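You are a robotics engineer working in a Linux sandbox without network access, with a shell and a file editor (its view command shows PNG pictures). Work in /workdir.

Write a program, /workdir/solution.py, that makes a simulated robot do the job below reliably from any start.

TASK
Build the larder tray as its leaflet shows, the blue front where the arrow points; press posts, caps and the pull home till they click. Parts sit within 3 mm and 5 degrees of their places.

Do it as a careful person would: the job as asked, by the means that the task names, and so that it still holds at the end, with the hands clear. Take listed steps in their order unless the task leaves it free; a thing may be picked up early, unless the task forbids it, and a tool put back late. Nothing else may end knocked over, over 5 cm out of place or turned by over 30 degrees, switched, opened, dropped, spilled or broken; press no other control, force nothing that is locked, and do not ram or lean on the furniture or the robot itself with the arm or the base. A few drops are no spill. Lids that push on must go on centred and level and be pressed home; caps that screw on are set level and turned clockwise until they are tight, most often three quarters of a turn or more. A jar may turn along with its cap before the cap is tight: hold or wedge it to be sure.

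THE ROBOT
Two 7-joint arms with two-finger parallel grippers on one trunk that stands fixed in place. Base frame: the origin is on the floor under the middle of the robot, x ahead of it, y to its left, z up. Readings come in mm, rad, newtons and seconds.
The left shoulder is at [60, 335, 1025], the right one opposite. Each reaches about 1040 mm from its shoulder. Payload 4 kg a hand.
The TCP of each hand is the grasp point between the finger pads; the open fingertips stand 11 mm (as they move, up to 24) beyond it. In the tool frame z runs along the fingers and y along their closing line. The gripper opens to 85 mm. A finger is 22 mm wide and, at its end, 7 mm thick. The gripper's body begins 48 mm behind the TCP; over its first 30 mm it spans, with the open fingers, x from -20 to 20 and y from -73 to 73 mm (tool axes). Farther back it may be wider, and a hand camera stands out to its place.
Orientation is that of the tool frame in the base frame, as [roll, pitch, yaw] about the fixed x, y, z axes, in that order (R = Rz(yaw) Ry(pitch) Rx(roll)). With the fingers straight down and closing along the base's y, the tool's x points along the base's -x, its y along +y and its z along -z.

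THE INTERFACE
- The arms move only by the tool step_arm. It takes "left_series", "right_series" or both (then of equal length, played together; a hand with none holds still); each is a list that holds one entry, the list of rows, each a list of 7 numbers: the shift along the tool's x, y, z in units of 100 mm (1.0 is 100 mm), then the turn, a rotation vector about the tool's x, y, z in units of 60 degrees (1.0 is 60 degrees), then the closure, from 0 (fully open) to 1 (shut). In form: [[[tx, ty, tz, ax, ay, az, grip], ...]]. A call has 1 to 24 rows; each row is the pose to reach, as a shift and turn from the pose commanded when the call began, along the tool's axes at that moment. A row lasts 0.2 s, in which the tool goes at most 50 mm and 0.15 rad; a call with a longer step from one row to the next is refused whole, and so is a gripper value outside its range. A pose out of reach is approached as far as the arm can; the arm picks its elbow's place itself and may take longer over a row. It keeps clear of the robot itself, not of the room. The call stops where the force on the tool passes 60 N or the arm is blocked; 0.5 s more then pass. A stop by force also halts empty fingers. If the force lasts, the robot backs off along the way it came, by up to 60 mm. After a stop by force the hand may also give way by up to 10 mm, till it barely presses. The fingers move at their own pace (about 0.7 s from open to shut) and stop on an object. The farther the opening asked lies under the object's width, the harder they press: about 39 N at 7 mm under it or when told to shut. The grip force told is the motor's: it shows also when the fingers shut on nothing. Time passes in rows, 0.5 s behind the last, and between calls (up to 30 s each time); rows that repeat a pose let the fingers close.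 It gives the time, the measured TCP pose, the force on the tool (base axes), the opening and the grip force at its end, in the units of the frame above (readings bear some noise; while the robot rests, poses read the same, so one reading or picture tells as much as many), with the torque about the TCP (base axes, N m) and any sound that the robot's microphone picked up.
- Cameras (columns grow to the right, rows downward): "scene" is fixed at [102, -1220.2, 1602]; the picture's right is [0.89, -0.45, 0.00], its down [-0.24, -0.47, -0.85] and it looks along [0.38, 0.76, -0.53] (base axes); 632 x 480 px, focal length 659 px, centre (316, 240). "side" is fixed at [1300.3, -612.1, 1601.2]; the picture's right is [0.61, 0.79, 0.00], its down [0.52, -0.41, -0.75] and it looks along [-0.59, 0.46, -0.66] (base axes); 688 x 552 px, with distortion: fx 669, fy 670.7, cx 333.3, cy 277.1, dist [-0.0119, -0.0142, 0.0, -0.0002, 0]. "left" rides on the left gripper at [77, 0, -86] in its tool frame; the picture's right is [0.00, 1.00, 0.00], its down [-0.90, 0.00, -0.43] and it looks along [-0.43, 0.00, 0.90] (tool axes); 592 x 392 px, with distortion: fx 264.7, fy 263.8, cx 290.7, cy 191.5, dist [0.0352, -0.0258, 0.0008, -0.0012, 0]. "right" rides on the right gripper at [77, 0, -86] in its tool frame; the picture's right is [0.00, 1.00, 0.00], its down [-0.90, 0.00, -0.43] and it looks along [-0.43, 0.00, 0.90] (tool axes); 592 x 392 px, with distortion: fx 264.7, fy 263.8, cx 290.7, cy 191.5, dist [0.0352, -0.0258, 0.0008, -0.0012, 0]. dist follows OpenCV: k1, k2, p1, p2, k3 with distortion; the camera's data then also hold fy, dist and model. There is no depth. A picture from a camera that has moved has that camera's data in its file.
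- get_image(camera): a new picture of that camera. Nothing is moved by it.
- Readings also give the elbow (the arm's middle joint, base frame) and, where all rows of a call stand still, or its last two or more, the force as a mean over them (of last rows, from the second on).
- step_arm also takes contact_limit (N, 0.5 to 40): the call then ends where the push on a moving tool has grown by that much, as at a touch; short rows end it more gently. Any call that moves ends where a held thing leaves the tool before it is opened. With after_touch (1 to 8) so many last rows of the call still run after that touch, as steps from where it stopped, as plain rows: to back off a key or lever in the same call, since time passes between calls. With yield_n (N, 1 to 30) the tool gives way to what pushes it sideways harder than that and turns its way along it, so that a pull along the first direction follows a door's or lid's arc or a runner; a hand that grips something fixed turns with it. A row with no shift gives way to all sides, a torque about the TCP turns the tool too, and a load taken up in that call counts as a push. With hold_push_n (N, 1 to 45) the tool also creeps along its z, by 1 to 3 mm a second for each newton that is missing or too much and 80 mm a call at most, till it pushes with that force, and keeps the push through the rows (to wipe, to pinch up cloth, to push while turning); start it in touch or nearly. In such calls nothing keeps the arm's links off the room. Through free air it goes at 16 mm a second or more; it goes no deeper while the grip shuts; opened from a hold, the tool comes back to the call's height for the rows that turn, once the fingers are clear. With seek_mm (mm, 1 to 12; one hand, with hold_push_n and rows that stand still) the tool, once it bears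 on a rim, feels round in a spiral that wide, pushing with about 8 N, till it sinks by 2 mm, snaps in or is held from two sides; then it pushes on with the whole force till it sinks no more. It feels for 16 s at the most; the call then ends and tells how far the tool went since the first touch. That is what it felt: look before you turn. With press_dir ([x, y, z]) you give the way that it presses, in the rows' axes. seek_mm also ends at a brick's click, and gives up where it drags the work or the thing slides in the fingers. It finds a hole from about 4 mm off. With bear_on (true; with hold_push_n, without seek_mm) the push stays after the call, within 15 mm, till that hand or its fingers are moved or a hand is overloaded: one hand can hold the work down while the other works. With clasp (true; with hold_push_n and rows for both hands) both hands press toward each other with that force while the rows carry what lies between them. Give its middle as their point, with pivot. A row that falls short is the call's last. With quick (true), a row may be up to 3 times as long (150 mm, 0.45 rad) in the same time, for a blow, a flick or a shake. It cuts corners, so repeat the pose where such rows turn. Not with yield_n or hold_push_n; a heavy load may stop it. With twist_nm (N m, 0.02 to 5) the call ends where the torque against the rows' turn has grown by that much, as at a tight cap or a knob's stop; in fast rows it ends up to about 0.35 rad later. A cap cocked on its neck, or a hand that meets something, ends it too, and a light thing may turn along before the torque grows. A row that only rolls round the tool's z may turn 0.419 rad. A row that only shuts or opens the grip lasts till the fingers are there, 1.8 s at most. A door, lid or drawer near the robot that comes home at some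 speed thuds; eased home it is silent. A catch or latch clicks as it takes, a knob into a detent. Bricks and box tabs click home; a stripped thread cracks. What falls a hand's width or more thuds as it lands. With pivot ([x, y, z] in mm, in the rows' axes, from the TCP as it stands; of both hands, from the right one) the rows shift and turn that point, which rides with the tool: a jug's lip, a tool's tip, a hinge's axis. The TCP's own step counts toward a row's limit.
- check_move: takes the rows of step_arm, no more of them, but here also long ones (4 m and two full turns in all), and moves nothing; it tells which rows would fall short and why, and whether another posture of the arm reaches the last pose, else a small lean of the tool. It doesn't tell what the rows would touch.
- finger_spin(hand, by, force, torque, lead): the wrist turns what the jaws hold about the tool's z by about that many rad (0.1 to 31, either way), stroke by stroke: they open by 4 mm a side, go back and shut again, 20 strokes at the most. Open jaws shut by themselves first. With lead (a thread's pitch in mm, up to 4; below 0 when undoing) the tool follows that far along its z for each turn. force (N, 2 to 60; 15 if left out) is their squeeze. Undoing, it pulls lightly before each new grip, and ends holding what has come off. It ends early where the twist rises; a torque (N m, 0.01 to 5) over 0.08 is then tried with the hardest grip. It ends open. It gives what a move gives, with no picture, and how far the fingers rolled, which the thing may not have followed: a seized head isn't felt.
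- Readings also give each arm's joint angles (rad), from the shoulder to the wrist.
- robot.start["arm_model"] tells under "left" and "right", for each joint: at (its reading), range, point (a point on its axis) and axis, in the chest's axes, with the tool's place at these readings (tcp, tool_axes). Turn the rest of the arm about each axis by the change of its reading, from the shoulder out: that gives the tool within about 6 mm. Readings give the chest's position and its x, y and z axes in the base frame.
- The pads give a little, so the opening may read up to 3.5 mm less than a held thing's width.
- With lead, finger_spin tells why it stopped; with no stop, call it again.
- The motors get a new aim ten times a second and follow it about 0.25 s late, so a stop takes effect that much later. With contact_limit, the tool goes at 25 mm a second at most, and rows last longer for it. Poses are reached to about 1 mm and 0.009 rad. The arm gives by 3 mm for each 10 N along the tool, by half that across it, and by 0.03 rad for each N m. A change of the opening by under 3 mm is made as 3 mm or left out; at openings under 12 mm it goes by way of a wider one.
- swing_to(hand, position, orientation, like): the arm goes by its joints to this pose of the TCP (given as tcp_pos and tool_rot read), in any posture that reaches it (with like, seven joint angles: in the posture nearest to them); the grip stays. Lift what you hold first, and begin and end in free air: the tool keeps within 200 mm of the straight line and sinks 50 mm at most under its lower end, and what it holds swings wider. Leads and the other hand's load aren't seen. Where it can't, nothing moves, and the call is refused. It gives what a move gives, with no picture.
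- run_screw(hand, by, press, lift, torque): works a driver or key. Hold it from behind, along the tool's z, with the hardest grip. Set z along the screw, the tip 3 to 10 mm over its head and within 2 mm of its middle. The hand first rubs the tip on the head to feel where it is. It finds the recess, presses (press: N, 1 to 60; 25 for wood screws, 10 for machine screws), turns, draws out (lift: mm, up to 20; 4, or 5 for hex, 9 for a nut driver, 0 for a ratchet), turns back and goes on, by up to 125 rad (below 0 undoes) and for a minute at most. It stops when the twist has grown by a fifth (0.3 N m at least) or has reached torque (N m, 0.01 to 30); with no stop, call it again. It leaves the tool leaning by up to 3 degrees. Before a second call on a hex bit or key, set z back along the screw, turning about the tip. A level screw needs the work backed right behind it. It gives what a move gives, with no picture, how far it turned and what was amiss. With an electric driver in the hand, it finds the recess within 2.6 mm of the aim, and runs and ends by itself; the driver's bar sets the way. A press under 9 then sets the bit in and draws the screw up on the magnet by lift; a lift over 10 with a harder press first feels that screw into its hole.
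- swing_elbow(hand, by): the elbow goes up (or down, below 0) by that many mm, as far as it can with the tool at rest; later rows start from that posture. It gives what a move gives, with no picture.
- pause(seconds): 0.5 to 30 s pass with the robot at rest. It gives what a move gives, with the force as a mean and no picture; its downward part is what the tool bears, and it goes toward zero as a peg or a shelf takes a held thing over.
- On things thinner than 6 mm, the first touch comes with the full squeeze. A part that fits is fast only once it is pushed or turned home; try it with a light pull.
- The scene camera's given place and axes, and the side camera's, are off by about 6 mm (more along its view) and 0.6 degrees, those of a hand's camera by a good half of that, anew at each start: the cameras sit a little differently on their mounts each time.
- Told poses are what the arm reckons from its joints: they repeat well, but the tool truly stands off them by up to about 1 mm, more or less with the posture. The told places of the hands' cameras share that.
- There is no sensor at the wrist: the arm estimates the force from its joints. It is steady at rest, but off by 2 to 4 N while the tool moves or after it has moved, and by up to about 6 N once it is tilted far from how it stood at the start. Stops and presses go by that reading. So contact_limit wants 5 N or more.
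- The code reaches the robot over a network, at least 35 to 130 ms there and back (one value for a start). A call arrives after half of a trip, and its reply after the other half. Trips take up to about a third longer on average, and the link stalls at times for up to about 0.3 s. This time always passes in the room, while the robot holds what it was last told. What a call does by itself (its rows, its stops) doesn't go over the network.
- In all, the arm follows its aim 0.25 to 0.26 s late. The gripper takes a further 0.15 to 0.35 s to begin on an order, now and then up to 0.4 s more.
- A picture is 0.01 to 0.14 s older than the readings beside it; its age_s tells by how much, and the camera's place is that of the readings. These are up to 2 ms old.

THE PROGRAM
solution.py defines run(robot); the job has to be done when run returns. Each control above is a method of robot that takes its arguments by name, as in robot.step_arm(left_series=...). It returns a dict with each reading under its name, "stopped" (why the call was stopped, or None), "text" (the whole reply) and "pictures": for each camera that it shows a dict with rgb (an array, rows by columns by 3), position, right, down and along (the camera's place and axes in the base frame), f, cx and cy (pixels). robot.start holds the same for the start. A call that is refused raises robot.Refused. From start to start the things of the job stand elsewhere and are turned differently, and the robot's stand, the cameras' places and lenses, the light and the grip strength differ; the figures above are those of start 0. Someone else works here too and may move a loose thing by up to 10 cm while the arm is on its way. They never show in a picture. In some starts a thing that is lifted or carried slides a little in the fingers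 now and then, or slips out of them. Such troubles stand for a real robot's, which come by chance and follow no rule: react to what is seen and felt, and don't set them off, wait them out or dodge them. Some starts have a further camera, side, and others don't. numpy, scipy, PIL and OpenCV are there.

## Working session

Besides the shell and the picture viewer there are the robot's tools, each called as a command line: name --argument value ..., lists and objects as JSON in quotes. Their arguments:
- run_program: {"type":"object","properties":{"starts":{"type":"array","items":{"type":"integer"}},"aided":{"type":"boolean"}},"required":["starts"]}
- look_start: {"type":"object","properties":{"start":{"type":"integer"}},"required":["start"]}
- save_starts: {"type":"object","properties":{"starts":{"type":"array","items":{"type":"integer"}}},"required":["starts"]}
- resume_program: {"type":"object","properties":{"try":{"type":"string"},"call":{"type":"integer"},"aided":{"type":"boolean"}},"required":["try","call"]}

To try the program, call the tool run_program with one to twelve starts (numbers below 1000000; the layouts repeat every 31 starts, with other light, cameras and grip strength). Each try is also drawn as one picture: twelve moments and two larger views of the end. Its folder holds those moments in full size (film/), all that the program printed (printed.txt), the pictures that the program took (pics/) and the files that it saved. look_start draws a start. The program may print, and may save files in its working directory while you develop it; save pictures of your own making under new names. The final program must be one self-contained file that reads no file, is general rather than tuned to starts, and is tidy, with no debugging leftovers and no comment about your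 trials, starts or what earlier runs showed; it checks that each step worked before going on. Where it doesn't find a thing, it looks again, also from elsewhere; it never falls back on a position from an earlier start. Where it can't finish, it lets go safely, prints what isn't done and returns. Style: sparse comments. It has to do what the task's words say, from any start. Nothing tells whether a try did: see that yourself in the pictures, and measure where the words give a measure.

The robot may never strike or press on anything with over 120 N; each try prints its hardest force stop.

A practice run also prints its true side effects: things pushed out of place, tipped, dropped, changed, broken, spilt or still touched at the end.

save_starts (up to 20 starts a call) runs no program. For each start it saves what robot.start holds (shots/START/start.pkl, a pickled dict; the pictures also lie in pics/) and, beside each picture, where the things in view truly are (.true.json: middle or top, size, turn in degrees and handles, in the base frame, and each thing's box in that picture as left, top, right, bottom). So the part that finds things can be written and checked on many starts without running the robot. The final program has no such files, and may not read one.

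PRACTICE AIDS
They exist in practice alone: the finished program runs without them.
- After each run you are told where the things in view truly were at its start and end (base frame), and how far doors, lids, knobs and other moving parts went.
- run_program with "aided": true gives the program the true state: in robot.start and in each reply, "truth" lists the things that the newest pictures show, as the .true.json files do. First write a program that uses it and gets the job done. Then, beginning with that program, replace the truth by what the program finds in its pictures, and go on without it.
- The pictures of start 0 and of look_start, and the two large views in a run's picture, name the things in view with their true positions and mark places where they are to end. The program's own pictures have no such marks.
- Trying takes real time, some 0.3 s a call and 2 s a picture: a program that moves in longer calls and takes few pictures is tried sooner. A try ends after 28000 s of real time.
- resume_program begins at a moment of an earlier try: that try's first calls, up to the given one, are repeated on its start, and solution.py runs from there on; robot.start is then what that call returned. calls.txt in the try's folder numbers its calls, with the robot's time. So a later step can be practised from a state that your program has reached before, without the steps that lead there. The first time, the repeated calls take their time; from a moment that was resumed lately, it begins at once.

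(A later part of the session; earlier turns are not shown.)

View /workdir/runs/050_start2017/film.png

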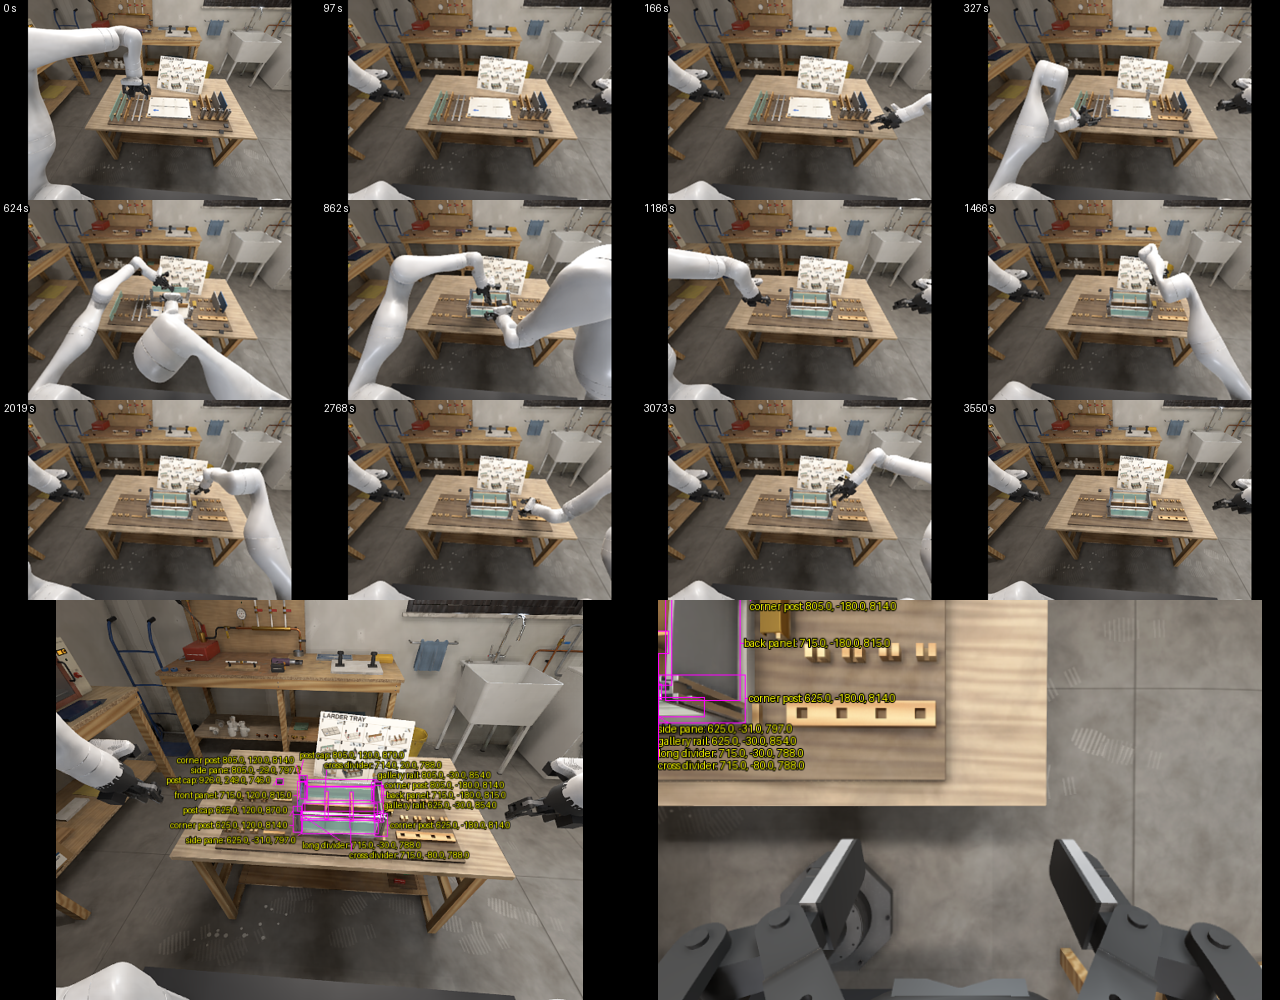

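```bash
cd /workdir; wc -l w/src/*; sed -n 1,520p w/src/d_job.py
```

```text
   310 w/src/a_geo.py
   397 w/src/b_vis.py
   225 w/src/c_arm.py
   997 w/src/d_job.py
   188 w/src/z_dev.py
  2117 total
# ---------------------------------------------------------------- grips

HOVER = 14    # over the first gate, where a held part is measured
FAINT_MATCH, POOR_MATCH, FAIR_MATCH, GOOD_MATCH = 0.3, 0.45, 0.6, 0.72    # shares of a part's edges that are found where they should be
LOOKOUTS = [(-150, -330), (-150, -60), (20, -470), (160, 0), (140, -330), (-150, 300), (20, 470), (140, 330)]
RETREATS = [(100, 150), (100, 0), (0, 0), (0, -100)]    # back and outward
SLANTS = [(-30, 60, 300), (0, 72, 300), (45, 72, 300), (90, 72, 300), (90, 45, 260), (40, 45, 260)]    # bearing, pitch, distance
PAD = np.array([(x, 0, -z) for x in np.linspace(-10, 10, 11) for z in np.r_[0.5:8, 9:37:2]])    # from the fingertip


@dataclass(eq=False)
class Grip:
    cost: float
    pose: np.ndarray     # of the tool in the part's frame
    patch: np.ndarray    # middle of the contact
    roll: float          # of the hand against the part, till the jaws have turned it
    width: float
    opening: float

    def __post_init__(self):
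        self.approach = about(self.patch, turn(X, self.roll)) @ self.pose


@dataclass
class Plan:
    cost: float
    arm: Arm
    grip: Grip
    goal: np.ndarray = None    # None if the part must change hands first
    way: np.ndarray = None     # from the part to where the hand comes from
    lift: np.ndarray = None
    drag: np.ndarray = None    # of the part, before it is gripped


def cheapest(plans):
    return min(filter(None, plans), key=lambda plan: plan.cost, default=None)


@functools.lru_cache(None)
def grip_pose(kind, pitch, depth):
    """Tool pose in the part's frame with the pads centred on it, and the middle of their contact."""
    length = tip(kind.thick)
    tool = at(0, 0, kind.top - depth + 11 * abs(math.sin(pitch * DEG))) @ lean(pitch) @ at(z=-length)
    pad = apply(tool, [(x, 0, length - z) for x in np.linspace(-11, 11, 12) for z in np.linspace(0, 37, 25)])
    patch = pad[(pad[:, Z] < kind.top) & (pad[:, Z] > kind.low[Z])].mean(0)
    return at(-patch[X]) @ tool, at(z=patch[Z])


@functools.lru_cache(None)
def grips(kind):
    """The grips from above with which a part can be mounted."""
    sides, found = [turn(Z, angle) for angle in ((0, 180) if len(kind.turns) < 4 else kind.turns)], []
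    sides += [CAP_FLIP @ side for side in sides if kind is CAP]
    for pitch, depth, offset, side, roll in itertools.product(kind.pitches, kind.depths, kind.offsets, sides, kind.rolls):
        tool, patch = side @ at(offset) @ np.array(grip_pose(kind, pitch, depth))
        cost = 0.3 * abs(pitch - 20) + 0.3 * abs(offset) + 26 * (1 - depth / kind.depths[0]) + 1.5 * abs(roll)
        found.append(Grip(cost, tool, patch, roll, kind.thick, kind.thick + 9 + 0.3 * abs(roll)))
    return found


def odd_grip(kind, numbers, may_roll):
    """A grip from any side, or None. Numbers in [-1, 1] choose its axis, side, place, direction, roll and play."""
    axes = np.nonzero(kind.half < 31)[0]
    axis = axes[int((numbers[0] + 1) / 2.001 * len(axes))]
    point = kind.middle + numbers[2:5] * (kind.half + 1) * (np.arange(3) != axis)
    tips = at(*point) @ (turn(Z, 90), at(), turn(X, 90))[axis] @ turn(Z, 180 * (numbers[1] > 0)) @ turn(Y, 200 * numbers[5])
    width, roll = 2 * kind.half[axis], 65 * numbers[6] * abs(numbers[6]) * may_roll
    touch = np.all([within(apply(tips @ at(y=sign * (width / 2 - 1)), PAD), kind.solids) for sign in SIGNS], 0)
    areas = touch * np.where(PAD[:, Z] > -8, 2, 4)
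    if areas.sum() < 60:
        return None
    patch = tips @ at(*np.average(PAD, 0, areas))
    lever = norm(patch[:3, 3] - kind.middle)
    cost = (2000 + 25 * lever) / areas.sum() + 0.1 * lever + abs(roll) * (0.5 if width < 7 else 1.2)
    grip = Grip(cost, tips @ at(z=-tip(width)), patch, roll, width, round(width + 10 + 4 * numbers[7] + 0.2 * abs(roll)))
    hands = np.concatenate([grip.approach @ hand_solids(grip.opening), grip.pose @ hand_solids(round(width) + 4)])
    return grip if grip.opening <= 85 and gap(hands, kind.solids, 2) > 1.5 else None


def upright(kind, grip):
    """The grip on a part that looks alike several ways up, told so that it comes from above."""
    return replace(grip, pose=min((kind.turned(X, angle) @ grip.pose for angle in kind.tumbles), key=lambda pose: pose[Z, Z]))


def compatible(a, b):
    """Whether two hands can come to these grips, and leave them, one after the other."""
    return all(gap(a.pose @ at(z=-i) @ hand_solids(round(a.width) + 10), b.pose @ at(z=-j) @ hand_solids(round(b.width) + 14)) > room
               for i, j, room in ((0, 0, 7), (0, 30, 7), (30, 0, 7), (90, 0, 30), (0, 80, 30)))


def raised(seat, height):
    return seat @ at(z=height) if seat[Z, Z] > 0.9 else at(z=height) @ seat


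def over_seat(arm, kind, seat, hold, height, spare=0):
    """Tool pose that holds the part at a height over its seat.

    If that is out of reach, the part leans towards the robot, as far as its play and the spare degrees allow.
    """
    engaged = np.clip(kind.gates[-1] - height, 0, kind.top)
    for roll in np.arange(0, math.atan2(kind.play, max(engaged, 12)) / DEG + spare + 0.01, 0.25):
        tools = [raised(seat, height) @ about(at(z=engaged / 2), turn(X, sign * roll)) @ inv(hold) for sign in SIGNS]
        tool = min(tools, key=lambda tool: norm(arm.stretch(tool)))
        if norm(arm.stretch(tool)) <= REACH:
            break
    return tool


def release_height(arm, kind, seat, hold, world):
    """How far down the hand can go with the part; a pane slides the rest of the way in its grooves."""
    for height in range(0, 66 if kind is PANE else 1, 3):
        tool = over_seat(arm, kind, seat, hold, height)
        if arm.reaches(tool) and gap(arm.hand(tool, kind.thick + 9), world) > (5 if kind is PANE else 1.5):
            return height
    return None


def delivery_cost(arm, kind, seat, grip, world, room=6):
    if (seat @ grip)[Z, Z] > -0.3 or norm(arm.stretch(seat @ grip)) > REACH + 30:
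        return math.inf
    hover = over_seat(arm, kind, seat, inv(grip), kind.gates[0] + HOVER + 10)
    height = release_height(arm, kind, seat, inv(grip), world) if arm.easy(hover) else None
    if height is None:
        return math.inf
    last = over_seat(arm, kind, seat, inv(grip), height)
    room = min(room, gap(arm.hand(last, kind.thick + 9), world))
    return 0.5 * height + 3 * apart(seat @ grip, last)[1] + 2 * max(0, 6 - room) + arm.effort(last)


# ---------------------------------------------------------------- the job

class Job:
    def __init__(self, robot):
        self.robot = Link(robot)
        self.arms = [Arm(self.robot, 'left'), Arm(self.robot, 'right')]
        self.base = Thing('base', BASE)
        self.fixtures = Thing('fixtures', FIXTURES, ORANGE)
        self.parts = [Thing(*entry) for entry in LEAFLET]
        self.last_view = {}
        self.handled = None
        self.returning = False
        self.rng = np.random.default_rng(0)
        self.tried = []    # tool poses at which the present step has gripped already
        self.vain_presses = 0

    @property
    def board(self):
        return self.fixtures.pose

    def other(self, arm):
        return self.arms[arm is self.arms[0]]

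    def things(self, *without):
        return [t for t in (self.base, self.fixtures, *self.parts) if t.pose is not None and t not in without]

    def lying(self, *kinds):
        return [part for part in self.parts if part.kind in kinds and not part.done]

    def solids(self, *without):
        return np.concatenate([boxes((0, 1, 0, 1, 0, 1))] + [thing.solids for thing in self.things(*without)])

    # -------- moving

    def route(self, arm, goal):
        """Poses that lead to the goal clear of everything: straight, or up, across and down."""
        other = self.other(arm)
        world, rival = self.solids(arm.load), np.concatenate([other.hand(), other.links()])

        def room(tool):
            body = arm.whole(tool)
            return min(gap(body, world), gap(body, rival) - 12)

        def leg(a, b, needed):
            poses = [arm.drawn_in(pose) for pose in steps(a, b, 13, 2.7)]
            return poses[2::3] + poses[-1:] if all(room(pose) > needed for pose in poses[::-1]) else None

        start = arm.aim
        tight = min(12, room(start) - 1), np.clip(gap(arm.body(goal), world) - 1, 1, 12)
        if room(arm.drawn_in(goal)) <= tight[1]:
            return None
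        low = min(start[2, 3], goal[2, 3])
        for height in low + np.arange(0, 360, 20):
            a, b = (at(z=max(0, height - pose[2, 3])) @ pose for pose in (start, goal))
            across = room(arm.drawn_in(a)) > 12 and leg(a, b, 12)
            legs = across and [leg(start, a, tight[0]), across, leg(b, goal, tight[1])]
            if legs and all(legs):
                return legs[0][:len(legs[0]) * (height > start[2, 3])] + across + legs[2][:len(legs[2]) * (height > goal[2, 3])]
        return None

    def try_travel(self, arm, goal):
        if max(apart(arm.aim, goal)) < 1:
            return True
        poses = self.route(arm, goal)
        if not poses or not arm.can_follow(poses):
            return False
        arm.move(*poses, speed=48)
        return True

    def travel(self, arm, goal):
        if self.try_travel(arm, goal):
            return
        for each in (self.other(arm), arm):
            if each is arm or not each.load:
                self.park(each)
                if self.try_travel(arm, goal):
                    return
        raise Setback(f'no free way for the {arm.name} arm')

    def reach(self, arm, goal):
        """Travels with an empty hand, by way of the plain posture if the wrist is or gets tangled."""
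        if not arm.tangled():
            self.travel(arm, goal)
        if arm.tangled():
            self.park(arm)
            self.travel(arm, goal)

    def park(self, arm):
        """Takes the arm out of the way and gives it its plain posture."""
        other = self.other(arm)
        for _ in range(3):
            lifted = at(z=max(0, arm.park[Z, 3] - arm.aim[Z, 3])) @ arm.aim
            for pose in (arm.park, *(arm.drawn_in(at(-back, arm.side * out) @ lifted) for back, out in RETREATS)):
                if self.try_travel(arm, pose):
                    plain = pose is arm.park and abs(arm.joints[[2, 4, 6]]).max() < 0.9
                    if plain or arm.load or arm.swing_home():
                        return
            self.try_travel(arm, arm.drawn_in(arm.aim @ at(z=-100)))
            if not other.load:
                self.try_travel(other, other.park)
        raise Setback(f'the {arm.name} arm cannot withdraw')

    def set_jaws(self, arm, opening):
        """Opens or shuts an empty hand, away from where it is if something stands in the fingers' way."""
        sweep = np.concatenate([arm.hand(opening=width) for width in np.linspace(arm.opening, opening, 7)])
        if gap(sweep, self.solids()) < 3:
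            self.park(arm)
        arm.jaws(opening)

    def open_wide(self, arm):
        if arm.opening < 80 and not arm.load:
            self.set_jaws(arm, 85)

    # -------- looking

    def hands(self, arm):
        return np.concatenate([arm.hand()[:-1], self.other(arm).hand(), self.other(arm).links()])

    def look(self, arm):
        for _ in range(3):
            picture = self.robot('get_image', camera=arm.name)['pictures'][arm.name]
            if norm(picture['position'] - apply(arm.told, arm.mount)) < 1.8:    # else the arm was still on its way
                break
            arm.read(self.robot('pause', seconds=0.5))
        self.last_view[arm] = View(arm, picture, self.hands(arm))
        return self.last_view[arm]

    def overlook(self, point, distance):
        """A picture of the place from above, by the nearer hand if it can get there."""
        for arm in sorted(self.arms, key=lambda arm: norm(arm.shoulder - point)):
            self.park(self.other(arm))
            for pitch in (20, 35):
                if self.try_travel(arm, arm.drawn_in(aimed(point, distance, lean(pitch)))):
                    self.open_wide(arm)
                    return self.look(arm)
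        raise Setback('no hand can look over the table')

    def look_round(self, point, distance, part=None):
        """Pictures of a place from up to three sides."""
        arm = min(self.arms, key=lambda arm: norm(arm.shoulder - point))
        world, screens, options, views, rays = self.solids(), self.solids(part), [], [], []
        for bearing, roll, pitch in itertools.product((-50, -25, 0, 25, 50), (-35, -18, 0, 18, 35), (5, 25, 45, 60)):
            tool = aimed(point, distance, turn(Z, bearing) @ turn(X, roll) @ lean(pitch))
            eye = (tool @ CAMERA)[:3, 3]
            if arm.easy(tool) and gap(arm.hand(tool, 85), world) > 20:
                blind = hidden(eye, point + CUBE * [10, 10, 2] + [0, 0, 4], screens, 0).mean()
                options.append((tool, unit(eye - point), 300 * blind))

        def cost(option):
            tool, ray, blind = option
            alike = sum(max(0, 55 - math.acos(min(1, ray @ other)) / DEG) for other in rays)
            return arm.effort(tool) + 0.1 * apart(arm.aim, tool)[1] + 60 * abs(ray[Z] - 0.83) + alike + blind

        self.park(self.other(arm))
        if arm.tangled():
            self.park(arm)
        while options and len(views) < 3:
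            options.sort(key=cost)
            tool, ray, _ = options.pop(0)
            if self.try_travel(arm, tool):
                self.open_wide(arm)
                views.append(self.look(arm))
                rays.append(ray)
        return views

    def locate_cap(self, spot):
        """The pose of the cap that lies at the spot, or None."""
        views = self.look_round(spot, 160)
        if len(views) < 2:
            return None
        cap = Thing('cap', CAP, pose=guess_cap(views, spot, self.board))
        share = adjust(views, [([cap], cap.pose, spread(2, 2, 2, 4, 4, 4))], self.solids, (2.5, 2, 1.5))[cap]
        drop = min(np.arange(-6, 6.1, 0.25), key=lambda z: abs(gap(at(z=-z) @ cap.solids, self.solids())) + 0.4 * abs(z))
        return right_way_up(views, at(z=-drop) @ cap.pose) if share > 0.55 and abs(drop) < 5 else None

    def loose_caps(self):
        """Looks over the table for the caps whose place is not known; returns those whose place then is."""
        caps = self.lying(CAP)
        lost = [cap for cap in caps if cap.pose is None]
        for x, y in LOOKOUTS:
            if lost:
                view = self.overlook(apply(self.board, [x, y, BOARD_TOP]), 330)
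                for spot in grey_spots(view, self.board, self.solids()):
                    if lost and all(norm(cap.centre - spot) > 20 for cap in caps if cap not in lost):
                        lost[0].pose = self.locate_cap(spot)
                        lost = [cap for cap in caps if cap.pose is None]
        return [cap for cap in caps if cap not in lost]

    def settle(self, views, part):
        """Fits a roughly known part, trying it every way up. Returns the share of its edges that match."""
        self.fit_tray(views)
        kind, rough, world, fits = part.kind, part.pose, self.solids(part), []
        floors = np.concatenate([self.base.solids, self.fixtures.solids[:2]])
        firm = self.solids(part, *self.lying(RAIL, CAP))
        for yaw, pitch in itertools.product((0, 180), range(0, 360, 30 if kind is PULL else 180)):
            part.pose = rough @ kind.turned(Z, yaw) @ kind.turned(Y, pitch)
            for sigma in (spread(3, 3, 3, 3, 3, 3), spread(1, 1, 1, 1, 1, 1)):
                sigma[3:] *= np.minimum(1, 50 / np.sqrt(kind.half @ kind.half - kind.half ** 2))
                frame = part.pose @ at(*kind.middle)
                search(views, part, world, frame, sigma, 12)
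                share = adjust(views, [([part], frame, 2 * sigma)], self.solids, (2.5, 2, 1.5))[part]
                if not fits and kind.half[X] > 40:
                    slide(views, part, world)
                    rough = part.pose
            if not part.near(self.board, part.home) and not part.near(self.base.pose, part.seat):
                part.pose = at(z=min(3, -gap(part.solids, floors, 0))) @ part.pose
                share *= gap(part.solids, firm) > -5 and gap(part.solids, world) < 6
            fits.append(((share - 0.5) * sum(len(view.visible(part, world)[0]) for view in views), share, part.pose))
        _, share, pose = max(fits, key=lambda fit: fit[0])
        part.pose = max((pose @ kind.turned(X, angle) for angle in kind.tumbles), key=lambda pose: pose[Z, Z])
        if kind is CAP:
            part.pose = right_way_up(views, part.pose)
        return share

    def refit_rails(self, views, fallen):
        """Nothing keeps the rails on their rests from being pushed aside by a part that falls."""
        for rail in self.lying(RAIL):
            if rail is not fallen and gap(rail.solids, fallen.solids) < 30:
                self.fit(views, rail, rail.pose, spread(1, 2, 0.1, 0, 0, 0.7), least=FAIR_MATCH)

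    def find_again(self, part):
        """Looks for the part round the place where it was last, then all over the table."""
        frame, spots, best = self.board, LOOKOUTS, (0.55, None)
        likely = [self.base.pose @ part.seat] + ([] if part.home is None else [frame @ part.home])
        if part.pose is not None:
            likely.append(part.pose)
            last = np.clip(apply(inv(frame), part.centre)[:2], *TABLE)
            spots = [last] if part.kind is CAP else [last, *spots]    # loose_caps searches on for a cap
        for x, y in spots:
            part.pose, views, clues = None, [], []
            for distance in (300, max(180, 1.6 * part.kind.half[X])):
                spot = apply(frame, [x, y, 30]) if part.pose is None else part.centre
                views += self.look_round(spot, distance, part)
                clues += [Clues(view, part, frame, self.things(part)) for view in views[len(clues):]]
                if clues:
                    part.pose = guess_part(clues, frame, self.solids(part), likely)
                    likely.append(part.pose)
            share = self.settle(views, part) if clues else 0
            if share > 0.65:
                return self.refit_rails(views, part)
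            if share > best[0] and len(spots) > 1:
                best = share, part.pose
        part.pose = best[1]
        if part.pose is None and part.kind is not CAP:
            raise Setback(f'{part.name} is lost')

    def sort_panels(self):
        """Takes the blue one of the two panels for the front. Their top edges show the colour best."""
        back, front = [part for part in self.parts if part.kind is PANEL]
        edge = [[(x, y, PANEL.top) for y in (-2, 0, 2)] for x in range(-70, 41, 5)]
        for distance in (240, 300, 200):
            view = self.overlook((back.centre + front.centre) / 2 + [-20, 0, 45], distance)
            lead = np.median(np.subtract(*(blueness(view.colour(apply(p.pose, edge))).max(1) for p in (front, back))))
            if lead < -0.06:
                back.home, front.home, back.pose, front.pose = front.home, back.home, front.pose, back.pose
            if abs(lead) > 0.06:
                return
        raise Setback('the blue front was not found')

    def find_base(self):
        for arm, x, inward in [(arm, x, inward) for x, inward in ((110, 370), (40, 170)) for arm in self.arms]:
            self.travel(arm, at(x, -arm.side * inward, 30) @ arm.park)
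            views = [self.look(arm)]
            self.base.pose = guess_base(views[0])
            search(views, self.base, self.solids(self.base), self.base.pose, spread(5, 5, 12, 0, 0, 2))
            group = [self.base], self.base.pose, spread(9, 9, 20, 0, 0, 3)
            if adjust(views, [group], self.solids, (5, 3, 2))[self.base] > 0.6:
                return views
            self.base.pose = None
            self.park(arm)
        raise Setback('the base plate was not found')

    def calibrate(self):
        """Finds the base plate and, from several views of it, how each camera sits on its hand and how its joints are off."""
        views = self.find_base()
        for rise, enough in ((0, 0.7), (40, 0.6)):
            self.lay_out(self.base.pose[Z, 3])
            middle = self.base.pose[:3, 3]
            for arm in self.arms:
                spun = [at(*middle + [-75, 40 * arm.side, 165]) @ lean(8) @ turn(Z, spin) for spin in (-60, 60)]
                slanted = [aimed(middle + [0, 0, 30], distance, lean(pitch, -arm.side * bearing)) for bearing, pitch, distance in SLANTS]
                for tool in [aimed(middle, 280, lean(25)), *spun, *slanted]:
                    if self.try_travel(arm, at(z=rise) @ tool):
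                        views.append(self.look(arm))
                self.park(arm)
            group = [self.base], self.base.pose, spread(9, 9, 9, 0, 0, 1)
            share = adjust(views, [group], self.solids, (12, 9, 7, 5, 3, 2, 1.5), calibrate=True)[self.base]
            if share > enough and len(views) > 12:
                return self.lay_out(self.base.pose[Z, 3])
        raise Setback('the cameras could not be calibrated')

    def lay_out(self, height):
        """Takes the board to lie under the base plate, and the parts that are not in work to be in their places."""
        self.fixtures.pose = levelled(self.base.pose, height)
        for part in self.parts:
            if part.done:
                part.pose = self.base.pose @ part.seat
            elif part.home is not None and part is not self.handled:
                part.pose = self.board @ part.home

    def tray(self):
        """The base and the posts that are fast in it, as a group to fit."""
        posts = [part for part in self.parts if part.done and part.kind is POST]
        return [self.base, *posts], self.base.pose, spread(0.8, 0.8, 0, 0, 0, 0.2)

    def fit_tray(self, views):
        """Fits the tray. If it matches badly, it may have been pushed or tipped onto its frame: searches for it then."""
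        if adjust(views, [self.tray()], self.solids, (4, 2))[self.base] > 0.8 or len(views) < 2:
            return
        done, height, last = [part for part in self.parts if part.done], self.board[Z, 3], self.base.pose
        tray, others = Thing('tray', assembly(done), pose=last), self.solids(self.base, self.fixtures, *done)
        if sum(len(view.visible(tray, others)[0]) for view in views) < 300:
            return
        bar = max(0.55, 0.15 + adjust(views, [([tray], last, spread(0.3, 0.3, 0, 0, 0, 0.1))], lambda _: others, (2, 1.5))[tray])
        for start, sigma in ((levelled(last, height), spread(10, 10, 0, 0, 0, 1.5)), (last, spread(10, 10, 4, 2, 2.5, 1.5))):
            tray.pose = start
            search(views, tray, others, start, sigma, 18)
            share = adjust(views, [([tray], start, sigma)], lambda _: others, (2.5, 1.5))[tray]
            if share > bar:
                self.base.pose, bar = tray.pose, share + 0.12
                self.lay_out(height)
        adjust(views, [self.tray()], self.solids, (4, 2))

    def fit(self, views, part, frame, sigma, good=GOOD_MATCH, least=POOR_MATCH):
        """Fits a part near its expected pose, together with the tray; tells whether it was there."""
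        self.fit_tray(views)
        expected = part.pose
        best = least, expected
        for widen in (1, 3, 7):
            part.pose = expected
            search(views, part, self.solids(part), frame, sigma * widen, 3 + 3 * widen)
            share = adjust(views, [self.tray(), ([part], frame, sigma * widen)], self.solids, (2.5, 2, 1.5))[part]
            if share > best[0] + 0.03:
                best = share, part.pose
            if best[0] > good:
                break
        part.pose = best[1]
        return best[0] > least

    def measure(self, arm, afresh=False):
        """Finds how the held part sits in the fingers."""
        part, views = arm.load, [self.look(each) for each in self.arms]
        play = arm.pose @ at(z=12), spread(2.5, 0.6, 2.5, 0.5, 2, 0.4)
        seen = self.fit(views, part, *play)
        if afresh and slide(views, part, self.solids(part)):
            seen = self.fit(views, part, *play)
        if not seen:
            raise Setback(f'{part.name} was not seen in the fingers')
        arm.hold = inv(arm.pose) @ part.pose

    def watch(self, arm, part, tools):
        """Sends the other hand to where its camera best shows the part that arm holds at these poses."""
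        helper, world = self.other(arm), self.solids(part)
        ghosts = [Thing(part.name, part.kind, pose=tool @ arm.hold) for tool in tools]
        busy = [np.concatenate([arm.hand(tool), arm.links(tool)]) for tool in tools]
        own = [self.last_view[arm].imagined(tool, arm.hand(tool)[:-1]) for tool in tools]
        taken = np.concatenate([*busy, *(ghost.solids for ghost in ghosts), arm.hand(at(z=60) @ tools[0]), arm.links()])
        target, options = np.mean([ghost.centre for ghost in ghosts], 0), []
        for bearing, pitch, distance in itertools.product(range(-30, 106, 15), (48, 60, 72), (210, 260, 330)):
            tool = aimed(target, distance, lean(pitch, -helper.side * bearing))
            hand = helper.hand(tool, 85)
            if helper.easy(tool) and gap(hand, world) > 15 and gap(np.concatenate([hand, helper.links(tool)]), taken) > 30:
                views = [self.last_view[helper].imagined(tool, np.concatenate([hand[:-1], b])) for b in busy]
                options.append((sum(doubt(pair, ghost, world) for *pair, ghost in zip(own, views, ghosts)), tool))
        self.open_wide(helper)
        if not any(self.try_travel(helper, tool) for _, tool in sorted(options, key=lambda option: option[0])[:20]):
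            raise Setback(f'{part.name} cannot be watched')

    # -------- handling

    def seats(self, part):
        return [(0, part.seat @ turn(Z, angle)) for angle in part.kind.turns]

    def homes(self, part):
        return [(0, inv(self.base.pose) @ self.board @ part.home @ turn(Z, angle)) for angle in part.kind.turns]

    def resting_places(self):
        """Free places on the board for a cap: upright or, at a price, on its edge."""
        turns = [turn(Z, angle) for angle in CAP.turns]
        on_edge = [a @ at(6, 0, CAP.high[X]) @ turn(Y, -90) @ b for a in turns for b in turns]
        spots = [at(-150, y, BOARD_TOP) for y in range(-360, 361, 60)]
        return [(price + 0.04 * abs(spot[1, 3] - best), inv(self.base.pose) @ self.board @ spot @ pose) for spot in spots
                if gap(self.board @ spot @ boxes((-25, 25, -38, 38, 2, 30)), self.solids()) > 0
                for price, best, poses in ((0, 0, turns), (60, -300, on_edge)) for pose in poses]

    def repeats(self, tool):
        return sum(max(apart(tool, earlier)) < 18 for earlier in self.tried)

    def plan(self, part, goals, world=None):
        """The easiest way to take the part straight to one of the goals, each a price and a pose in the kit's frame."""
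        kind, options, best = part.kind, [], None
```

```bash
cd /workdir; sed -n 521,1100p w/src/d_job.py
```

```text
        world = self.solids(part) if world is None else world
        for grip, arm in itertools.product(grips(kind), self.arms):
            tool = part.pose @ grip.approach
            if tool[Z, Z] < -0.3 and arm.easy(tool) and arm.reaches(shifted(tool, upward(tool), 60)) and self.repeats(tool) < 3:
                options.append((grip.cost + arm.effort(tool) + 10 * self.repeats(tool), arm, tool, grip))
        for first, arm, tool, grip in sorted(options, key=lambda option: option[0]):
            if best and first >= best.cost:
                break
            way, other = upward(tool), self.other(arm)
            path = [tool, shifted(tool, way, 25), shifted(tool, way, 60), at(z=35) @ shifted(tool, way, 60)]
            room = gap(np.concatenate([arm.hand(tool, grip.width), *(arm.hand(pose, grip.opening) for pose in path)]), world)
            if room < 1.5 or gap(arm.whole(path[2]), other.whole(other.park)) < 35:
                continue
            for price, goal in goals:
                seat = self.base.pose @ goal
                swing = apart(tool, seat @ grip.pose)[1]
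                cost = first + price + 0.05 * swing
                if swing < 140 and not (best and cost >= best.cost):
                    cost += delivery_cost(arm, kind, seat, grip.pose, world, room)
                    best = cheapest([best, cost < math.inf and Plan(cost, arm, grip, goal, way, np.array([0, 0, 1]))])
        return best

    def deliveries(self, arm, part, goals):
        """The plans by which the arm could mount the part if it were handed to it, cheapest first."""
        kind, world, plans = part.kind, self.solids(part), []
        for grip, (price, goal) in itertools.product(grips(kind), goals):
            cost = math.inf if grip.roll else grip.cost + price + delivery_cost(arm, kind, self.base.pose @ goal, grip.pose, world)
            if cost < math.inf:
                plans += [Plan(cost, arm, replace(grip, pose=kind.turned(X, angle) @ grip.pose), goal) for angle in kind.tumbles]
        return sorted(plans, key=lambda plan: plan.cost)

    def fingertips(self, part, points):
        """Yields the arms and poses that put shut fingertips on the first point and have room at the others too."""
        world = self.solids(part)
        for arm, pitch, yaw in itertools.product(self.arms, range(15, 55, 5), (0, 45, 90)):
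            slant = lean(pitch, heading(self.base.pose) - arm.side * yaw) @ at(11, 0, -tip(0))
            tools = [at(*point) @ slant for point in points]
            if all(arm.easy(at(z=25) @ tool) and arm.reaches(tool) and gap(arm.hand(tool, 0), world) > 1.5 for tool in tools):
                yield arm, tools[0]

    def drag_line(self, part, drag):
        """The way of the part's top if it can be dragged so far and still rests on something, else None."""
        world, rise = self.solids(part), abs(part.pose[Z, :3])
        shifts = np.outer(np.linspace(0, 1, 2 + int(norm(drag) / 20)), drag)
        end = at(*drag - [0, 0, 3.5]) @ part.pose @ at(*part.kind.middle) @ np.diag([*part.kind.half, 1])
        halves = [end @ at(*0.6 * sign * axis) @ np.diag([*1 - 0.6 * axis, 1]) for axis in np.eye(3)[rise < 0.5] for sign in SIGNS]
        spot = apply(inv(self.board), end[:3, 3])[:2]
        line = part.centre + [0, 0, part.kind.half[rise.argmax()] / rise.max()] + shifts
        sound = (rise.max() > 0.95 and (spot > TABLE[0] + 25).all() and (spot < TABLE[1] - 25).all()
                 and all(gap(at(*shift + [0, 0, 2.5]) @ part.solids, world) > -1 for shift in shifts[1:])
                 and all(gap(half[None], world) < 0 for half in halves) and any(self.fingertips(part, line)))
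        return line if sound else None

    def rescue(self, part, goals, reach=0):
        """Searches for a way to lift a part from wherever it has fallen, best so that the other hand can take it over.

        With a reach, the part may first be dragged by up to that distance.
        """
        world, elite = self.solids(part), []
        takers = {arm: self.deliveries(self.other(arm), part, goals)[:300:7] for arm in self.arms}
        draggable = functools.lru_cache(None)(lambda *drag: self.drag_line(part, np.array(drag)) is not None)
        slotted = part.kind.top > 40 and part.pose[Z, Z] > 0.98    # then it cannot follow a rolled hand

        def rate(numbers, bar):
            grip, arm = odd_grip(part.kind, numbers, not slotted), self.arms[int(numbers[8] > 0)]
            if not grip or grip.cost > bar or (part.pose @ grip.approach)[Z, Z] > -0.15:
                return None
            drag = np.r_[3 * np.round(reach / 3 * numbers[11:] * abs(numbers[11:])), 0]
            tool, solids = at(*drag) @ part.pose @ grip.approach, at(*drag) @ part.solids
            way, lift, back = -tool[:3, Z], unit([*0.6 * numbers[9:11] ** 3, 1]), tool @ at(z=-60)
            strain = sum(arm.excess(pose, (75, 112, 140)) for pose in (tool, back, shifted(tool, lift, 40)))
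            cost = grip.cost + arm.effort(tool) + 30 * (1 - lift[Z]) + 40 * self.repeats(tool) + 3 * strain + 0.05 * norm(drag)
            if cost > bar:
                return None
            poses = [shifted(tool, way, mm) for mm in (0, 15, 35, 60)] + [at(z=mm) @ back for mm in (20, 50)]
            hands = [arm.hand(pose, grip.opening) for pose in poses]
            hands += [arm.hand(shifted(tool, lift, mm), grip.width + 2) for mm in (0, 12, 30, 55)]
            ample = 7 if reach else 4
            room = min(gap(np.concatenate(hands), world, ample), gap(arm.links(back), world, 20) - 13)
            graze = gap(np.concatenate([shifted(solids, lift, mm) for mm in (6, 14, 25, 40, 60)]), world, 0)
            sound = room > 0.6 and not strain
            cost += 3 * (ample - room) + 12 * max(0, 1.5 - room) - 4 * graze + 30 * (not sound)
            if cost > bar or reach and not draggable(*drag):
                return None
            cost += next((0.3 * plan.cost for plan in takers[arm] if compatible(grip, plan.grip)), 40)
            return cost, numbers, sound and Plan(cost, arm, grip, None, way, lift, drag)

        samples = self.rng.uniform(-1, 1, (40000 if reach else 12000, 13))
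        for size in np.geomspace(0.25, 0.03, 20 if reach else 10):
            for numbers in samples:
                rating = rate(numbers, elite[-1][0] if len(elite) == 40 else math.inf)
                elite = sorted(elite + [rating] * bool(rating), key=lambda rating: rating[0])[:40]
            if not elite:
                break
            parents = np.array([numbers for _, numbers, _ in elite])[self.rng.integers(len(elite), size=600)]
            samples = np.clip(parents + self.rng.normal(size=parents.shape) * size * (self.rng.random(parents.shape) < 0.5), -1, 1)
        return cheapest(plan for _, _, plan in elite)

    def touch(self, part, points):
        """Brings shut fingertips to just above the first point; returns the arm and its pose on that point."""
        options = list(self.fingertips(part, points))
        if not options:
            raise Setback(f'no fingertip can reach {part.name}')
        arm, tool = min(options, key=lambda option: sum(apart(option[0].aim, option[1])))
        self.set_jaws(arm, 0)
        self.travel(arm, at(z=25) @ tool)
        arm.move(at(z=2) @ tool, speed=8)
        return arm, tool

    def drag_clear(self, part, goals):
        """Draws a part that lies flat to where it can be gripped, with a fingertip on its top."""
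        plan = self.rescue(part, goals, 150)
        if not plan:
            raise Setback(f'{part.name} cannot be gripped')
        arm, tool = self.touch(part, self.drag_line(part, plan.drag))
        end = at(*plan.drag) @ tool
        arm.move(arm.sunk(tool, 8), speed=3, touching=True)
        arm.move(arm.sunk(end, 8), speed=6, touching=True)
        arm.move(at(z=1) @ end, at(z=40) @ end, speed=10)
        part.pose = at(*plan.drag) @ part.pose

    def pick(self, part, goals):
        """Looks at the part from close by, grips it and lifts it. Returns the arm and the goal that its grip suits."""
        self.handled = part
        for _ in range(3):
            plan, before = self.plan(part, goals) or self.rescue(part, goals), part.pose
            if not plan:
                self.drag_clear(part, goals)
                raise Setback(f'{part.name} had to be drawn clear')
            arm, grip = plan.arm, plan.grip
            self.tried.append(part.pose @ grip.approach)
            self.park(self.other(arm))
            self.set_jaws(arm, grip.opening)
            self.reach(arm, shifted(part.pose @ grip.approach, plan.way, 60))
            play = ((part.pose, spread(1, 1.5, 0.3, 0, 0, 0.7), FAIR_MATCH, FAINT_MATCH) if part.near(self.board, part.home) else
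                    (at(*part.centre), spread(1.2, 1.2, 0.3, 0.3, 0.3, 1), GOOD_MATCH if part.kind is CAP else POOR_MATCH))
            if not self.fit([self.look(arm)], part, *play):
                raise Setback(f'{part.name} was not found')
            if max(apart(before, part.pose)) < 5:
                break
        tool, at_home = part.pose @ grip.approach, part.near(self.board, part.home)
        if not self.wrist_allows(plan, part):
            raise Setback(f'the wrist could not carry {part.name} from there')
        arm.move(shifted(tool, plan.way, 30), speed=20, rest=0)
        blocked = arm.move(tool, speed=10, contact_limit=10) and apart(arm.pose, tool)[0] > 2.5
        if not blocked and arm.take(part, grip):
            lifts = [arm.drawn_in(shifted(arm.aim, plan.lift, mm)) for mm in range(28, 30 if at_home else 160, 20)]
            free = next((k for k, pose in enumerate(lifts) if gap(arm.body(pose), self.solids(part)) > 12), len(lifts))
            if not arm.move(*lifts[:free + 1], speed=10, contact_limit=8):
                return arm, plan.goal
            arm.move(tool, speed=5, touching=True)
            arm.let_go(plan.way)
            raise Setback(f'{part.name} is stuck')
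        arm.move(shifted(tool, plan.way, 50), speed=15)
        raise Setback(f'the fingers missed {part.name}')

    def wrist_allows(self, plan, part):
        """A loaded hand cannot change its posture, so the way to the goal must be open before it grips."""
        arm = plan.arm
        if plan.goal is None:
            return True
        over = at(z=max(part.kind.gates) + HOVER) @ self.base.pose @ plan.goal @ upright(part.kind, plan.grip).pose
        lifted = at(z=max(0, over[Z, 3] - arm.aim[Z, 3])) @ arm.aim
        if arm.can_follow([arm.drawn_in(pose) for pose in steps(lifted, over, 48, 8.2)], alone=True):
            return True
        self.park(arm)
        return False

    def meetings(self, giver, plans, refused):
        """Yields both hands' poses and a plan for passing the part on in the air, easiest first, none like a refused one."""
        part, taker, world, options = giver.load, self.other(giver), self.solids(giver.load), []
        spots = self.rng.uniform([-120, -250, 170], [-40, 250, 260], (2500, 3))
        middles = self.base.pose @ rigid(np.c_[spots, Rotation.random(len(spots), self.rng).as_rotvec()])
        for tool in middles @ inv(giver.hold @ at(*part.kind.middle)):
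            if giver.easy(tool) and giver.easy(tool @ at(z=-90)) and gap(giver.whole(tool), world) > 25:
                first = giver.effort(tool) + np.dot(apart(giver.aim, tool), (0.03, 0.15))
                for plan in plans:
                    meet = tool @ giver.hold @ plan.grip.pose
                    if taker.easy(meet) and taker.easy(meet @ at(z=-80)):
                        options.append((first + plan.cost + taker.effort(meet) + 40 * self.repeats(meet), tool, meet, plan))
        for _, tool, meet, plan in sorted(options, key=lambda option: option[0]):
            if any(apart(meet, other)[1] < 30 for other in refused):
                continue
            before, after = taker.whole(meet @ at(z=-80)), giver.whole(tool @ at(z=-90))
            if min(gap(before, giver.links(tool)), gap(after, taker.links(meet)), gap(before, world),
                   gap(taker.links(meet), giver.whole(tool)), gap(giver.links(tool @ at(z=-90)), taker.whole(meet))) > 35:
                yield tool, meet, plan

    def second_grips(self, giver, goals):
        """Plans for the other hand: in a grip for mounting the part, else in one that leaves room for such a grip."""
        part, taker, held = giver.load, self.other(giver), replace(giver.grip, pose=inv(giver.hold))
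        plans = (plan for plan in self.deliveries(taker, part, goals) if compatible(held, plan.grip))
        yield list(itertools.islice(plans, 40))
        later = self.deliveries(giver, part, goals)[:40]
        odd = (odd_grip(part.kind, numbers, False) for numbers in self.rng.uniform(-1, 1, (5000, 8)))
        plans = (Plan(grip.cost, taker, grip) for grip in sorted(filter(None, odd), key=lambda grip: grip.cost)
                 if compatible(held, grip) and any(compatible(grip, plan.grip) for plan in later))
        yield list(itertools.islice(plans, 40))

    def meet(self, giver, goals):
        """Brings the hands face to face; returns the plan for the second one."""
        part, taker, refused = giver.load, self.other(giver), []
        self.park(taker)
        for plans in filter(None, self.second_grips(giver, goals)):
            for tool, meet, plan in itertools.islice(self.meetings(giver, plans, refused), 30):
                if self.try_travel(giver, tool) and self.try_travel(taker, part.pose @ plan.grip.pose @ at(z=-80)):
                    self.tried.append(meet)
                    if self.wrist_allows(plan, part):
                        return plan
                    refused.append(meet)
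        raise Setback(f'{part.name} cannot change hands')

    def hand_over(self, giver, goals):
        """Passes the held part to the other hand. Returns that arm and the goal that its grip suits."""
        part, taker = giver.load, self.other(giver)
        for _ in range(3):
            plan, expected = self.meet(giver, goals), giver.hold
            taker.jaws(plan.grip.width + 14)
            self.measure(giver)
            if compatible(replace(giver.grip, pose=inv(giver.hold)), plan.grip) and max(apart(expected, giver.hold)) < 12:
                break
        else:
            raise Setback(f'{part.name} shifts in the fingers')
        tool = part.pose @ plan.grip.pose
        taker.move(tool @ at(z=-50), speed=15, rest=0)
        if taker.move(tool, speed=10, contact_limit=8) or not taker.take(part, upright(part.kind, plan.grip)):
            taker.move(tool @ at(z=-80), speed=15)
            raise Setback(f'the second hand missed {part.name}')
        giver.let_go(-giver.aim[:3, Z])
        giver.move(giver.aim @ at(z=-40), speed=20)
        return taker, plan.goal

    def bring(self, arm, goal, goals, gates):
        """Places the held part at the goal; without one, at whichever of the goals suits after a change of hands."""
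        for _ in range(3):
            if goal is None:
                arm, goal = self.hand_over(arm, goals)
        if goal is None:
            raise Setback(f'no grip suits {arm.load.name}')
        self.place(arm, goal, gates)

    def skirt(self, arm, goal):
        """Carries a small part round the tray, not across it: no hand could fetch it out of a compartment."""
        start, end = (apply(inv(self.base.pose) @ tool @ arm.hold, arm.load.kind.middle) for tool in (arm.aim, goal))
        corners = [np.array([x, y, end[Z]]) for x in (-135, 135) for y in (-195, 195)]
        ways = [np.array([start, *via, end]) for count in range(3) for via in itertools.permutations(corners, count)]
        inside = boxes((-85, 85, -145, 145, -99, 999))
        way = min(ways, key=lambda way: norm(np.diff(way, axis=0), axis=1).sum() + 100 * (way[:, X] > 100).sum()
                  + 1000 * sum(hidden(a, b[None], inside, 0)[0] for a, b in zip(way, way[1:])))
        for corner in way[1:-1]:
            self.try_travel(arm, arm.drawn_in(at(*self.base.pose[:3, :3] @ (corner - end)) @ goal))

    def height(self, part, goal):
        """How far the higher end of the part stands over the goal."""
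        ends = [(x, 0, 0) for x in (part.kind.low[X], part.kind.high[X])]
        return apply(inv(self.base.pose @ goal) @ part.pose, ends)[:, Z].max()

    def sway(self, part, goal, gate):
        """How far along a cross divider the notch that it meets stands off: the long divider may lean in its groove."""
        if part.kind is not CROSS or gate != CROSS.gates[1]:
            return 0
        mate = next(other for other in self.parts if other.kind is LONG)
        seat = mate.pose = self.base.pose @ mate.seat
        self.fit(list(self.last_view.values()), mate, seat @ at(z=2.5), spread(0.3, 0.2, 0.1, 6, 0, 0.1))
        sway = apply(inv(self.base.pose @ goal) @ mate.pose, [0, 0, gate])[X]
        mate.pose = seat
        return sway

    def place(self, arm, goal, gates):
        """Lowers the held part to the goal, seeing that it passes each gate, and lets go."""
        part, kind = arm.load, arm.load.kind

        def tool(height, x=0.0, y=0.0, swivel=0.0):
            seat = self.base.pose @ goal @ at(x, y) @ turn(Z, swivel / max(kind.high[X], 40) / DEG)
            return arm.drawn_in(over_seat(arm, kind, seat, arm.hold, height, spare=2))

        def move(*poses, **options):
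            if not self.fast(part):
                arm.move(*poses, **options)

        def passed(gate):
            if not self.fast(part):
                self.measure(arm)
            return self.fast(part) or self.height(part, goal) < gate - 1.8

        hover, lowest = max(gates, default=8) + HOVER, min(gates, default=8) - 5
        if kind in (CAP, PULL):
            self.skirt(arm, tool(hover))
        self.travel(arm, tool(hover))
        self.watch(arm, part, [tool(hover), tool(lowest)])
        for look in range(3):
            self.measure(arm, afresh=not look)
            distance, angle = apart(arm.aim, tool(hover))
            arm.move(tool(hover), speed=10)
            if distance < 2.5 and angle < 1:
                break
        astray = apart(tool(lowest) @ arm.hold, raised(self.base.pose @ goal, lowest))[0]
        if astray > 4 or gap(arm.hand(tool(lowest)), self.solids(part)) < -3:
            raise Setback(f'{part.name} sits too badly in the fingers')
        for gate in gates:
            for attempt in range(8):
                x = self.sway(part, goal, gate) if attempt else 0
                if attempt:
                    move(at(z=7) @ arm.aim, speed=4, rest=attempt == 3)
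                if attempt == 3:
                    self.measure(arm, afresh=True)
                move(tool(gate + 2, x), speed=8, rest=2)
                move(tool(gate - 5, x), speed=1.5, touching=True)
                if passed(gate):
                    break
                if attempt:
                    sizes = np.linspace(0.5, 1.5 + 0.4 * attempt, 22)
                    move(*[tool(gate - 4.5, x + s * math.cos(k + attempt), s * math.sin(k + attempt), s * math.sin(0.45 * k))
                           for k, s in enumerate(sizes)], tool(gate - 4.5, x), touching=True)
                    if passed(gate):
                        break
            else:
                raise Setback(f'{part.name} does not go in')
        end = release_height(arm, kind, self.base.pose @ goal, arm.hold, self.solids(part))
        end = end or (-1 if kind is not PANE or end == 0 else lowest - 7)
        arm.move(*[tool(h) for h in np.linspace(lowest, end, 3 + int((lowest - end) / 5))], speed=8, touching=True)
        arm.let_go()
        part.pose = self.base.pose @ goal

    def put_back(self, arm):
        """Returns the held part to its holder."""
        part, grip = arm.load, inv(arm.hold)

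        def cost(goal):
            seat = self.base.pose @ goal
            return 0.05 * apart(arm.aim, seat @ grip)[1] + delivery_cost(arm, part.kind, seat, grip, self.solids(part))

        goal = min((goal for _, goal in self.homes(part)), key=cost)
        self.bring(arm, goal if cost(goal) < math.inf else None, self.homes(part), part.kind.holder)

    def set_down(self, arm):
        """Lowers the held part to the table beside the board and lets go."""
        spots = [self.board @ at(x, 510 * arm.side, 120) for x in (-40, -120, 40)]
        spot = max(spots, key=lambda spot: gap(spot @ boxes((-30, 30, -30, 30, -140, 0)), self.solids(arm.load), 8))
        self.travel(arm, arm.drawn_in(at(*spot[:3, 3] - arm.load.centre) @ arm.aim))
        arm.move(arm.drawn_in(at(z=-160) @ arm.aim), speed=10, contact_limit=6)
        arm.let_go()

    def fast(self, part):
        return bool(part and part.kind.button) and self.robot.clicked

    def seated(self, part):
        """Whether the part is down in its seat, but for the last press. Grooves leave it no other place so near."""
        if part.pose is None:
            return False
        distance, angle = min((apart(self.base.pose @ seat, part.pose) for _, seat in self.seats(part)), key=sum)
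        aside = norm(between(self.base.pose @ part.seat, part.pose)[:2])
        limits = (4.5, 6.3, 4.3, 4.5 / (1 + self.vain_presses)) if part.kind.button else (9, 10, 3, 9)
        return np.less((distance, angle, self.height(part, part.seat), aside), limits).all()

    def check(self, part):
        """Looks whether the part sits in its seat."""
        if not self.fit([self.look(arm) for arm in self.arms], part, part.pose, spread(1, 1, 2, 1.5, 1, 0.5), FAIR_MATCH):
            raise Setback(f'{part.name} is not in its place')
        if not self.seated(part):
            raise Setback(f'{part.name} does not sit right')

    def press(self, part):
        """Presses on the part with shut fingertips till it clicks."""
        arm, tool = self.touch(part, [apply(part.pose, part.kind.button)])
        light = arm.sunk(tool, 9)
        arm.move(light, speed=3, touching=True)
        for force in range(17, 68, 5):
            if not self.robot.clicked:
                arm.move(*[arm.sunk(tool, force)] * 2, light, speed=49, touching=True)
        arm.move(at(z=1) @ tool, at(z=40) @ tool, speed=10)
        self.vain_presses = 0 if self.robot.clicked else self.vain_presses + 1
        if self.vain_presses:
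            raise Setback(f'{part.name} did not click')

    # -------- the steps

    def regrip(self, cap):
        """Sets a cap down in a better place or position."""
        places = self.resting_places()
        self.bring(*self.pick(cap, places), places, ())
        spot, cap.pose = cap.centre, None
        cap.pose = self.locate_cap(spot)

    def clear_caps(self):
        """Moves the caps that no hand could take once the tray stands."""
        tray = self.base.pose @ boxes((-104, 104, -164, 164, 0, 110))
        world = np.concatenate([self.fixtures.solids, tray])
        for cap in self.loose_caps():
            if not self.plan(cap, self.resting_places(), world) and self.plan(cap, self.resting_places()):
                self.regrip(cap)

    def choose_cap(self, part):
        """The caps are all alike: lets the one that is easiest to bring to this seat be the part."""
        for _ in range(4):
            caps = self.loose_caps()
            in_the_way = [cap for cap in caps if apart(self.base.pose @ part.seat, cap.pose)[0] < 25]
            plans = {cap: self.plan(cap, self.seats(part)) for cap in in_the_way or caps}
            if not plans:
                raise Setback(f'{part.name} was not found')
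            if any(plans.values()):
                cap = min(filter(plans.get, plans), key=lambda cap: plans[cap].cost)
                part.pose, cap.pose = cap.pose, part.pose
                return
            self.regrip(max(plans, key=lambda cap: cap.pose[Z, Z]))
        raise Setback(f'{part.name} cannot be brought to its post')

    def mount(self, part):
        self.handled = part
        if not self.fast(part) and not self.seated(part):
            if part.kind is CAP:
                self.choose_cap(part)
            self.bring(*self.pick(part, self.seats(part)), self.seats(part), part.kind.gates)
            part.seat, self.vain_presses = inv(self.base.pose) @ part.pose, 0
            if not self.fast(part):
                self.check(part)
        if part.kind.button:
            if not self.fast(part):
                self.press(part)
            part.pose = self.base.pose @ part.seat
        part.done = True

    def recover(self):
        """Frees the hands and finds out where the part is now."""
        for arm in self.arms:
            if self.fast(arm.load):
                arm.let_go()
            elif gap(arm.body(arm.pose), self.solids(arm.load)) < 15:
                arm.move(arm.drawn_in(shifted(arm.aim, upward(arm.aim), 30)), speed=10, contact_limit=15)
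        for arm in self.arms:
            if arm.load and arm.load.home is not None and not self.returning:
                self.returning = True
                self.put_back(arm)
            elif arm.load:
                self.set_down(arm)
        self.returning = False
        if self.handled and not self.fast(self.handled):
            self.find_again(self.handled)

    def persist(self, step, tries=12):
        """Tries a step till it works, and puts things in order after each setback."""
        self.handled, self.tried, self.robot.clicked = None, [], False
        for attempt in range(tries):
            try:
                if attempt:
                    self.recover()
                return step()
            except Setback as setback:
                print(f'Setback: {setback}')
        raise Setback('too many setbacks in one step')

    def build(self):
        for arm in self.arms:
            arm.jaws(85)
            if not arm.swing_home():
                self.park(arm)
        self.persist(self.calibrate, 3)
        self.persist(self.sort_panels)
        self.persist(self.clear_caps)
        for part in self.parts:
            self.persist(functools.partial(self.mount, part))

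    def withdraw(self, arm):
        if arm.load:
            self.set_down(arm)
        self.park(arm)


def run(robot):
    job = Job(robot)
    for step in (job.build, *(functools.partial(job.withdraw, arm) for arm in job.arms)):
        try:
            step()
        except Exception as error:
            print(f'Stopped: {error}')
    missing = [part.name for part in job.parts if not part.done]
    print(f'Not done: {", ".join(missing)}' if missing else 'The tray is built.')
```

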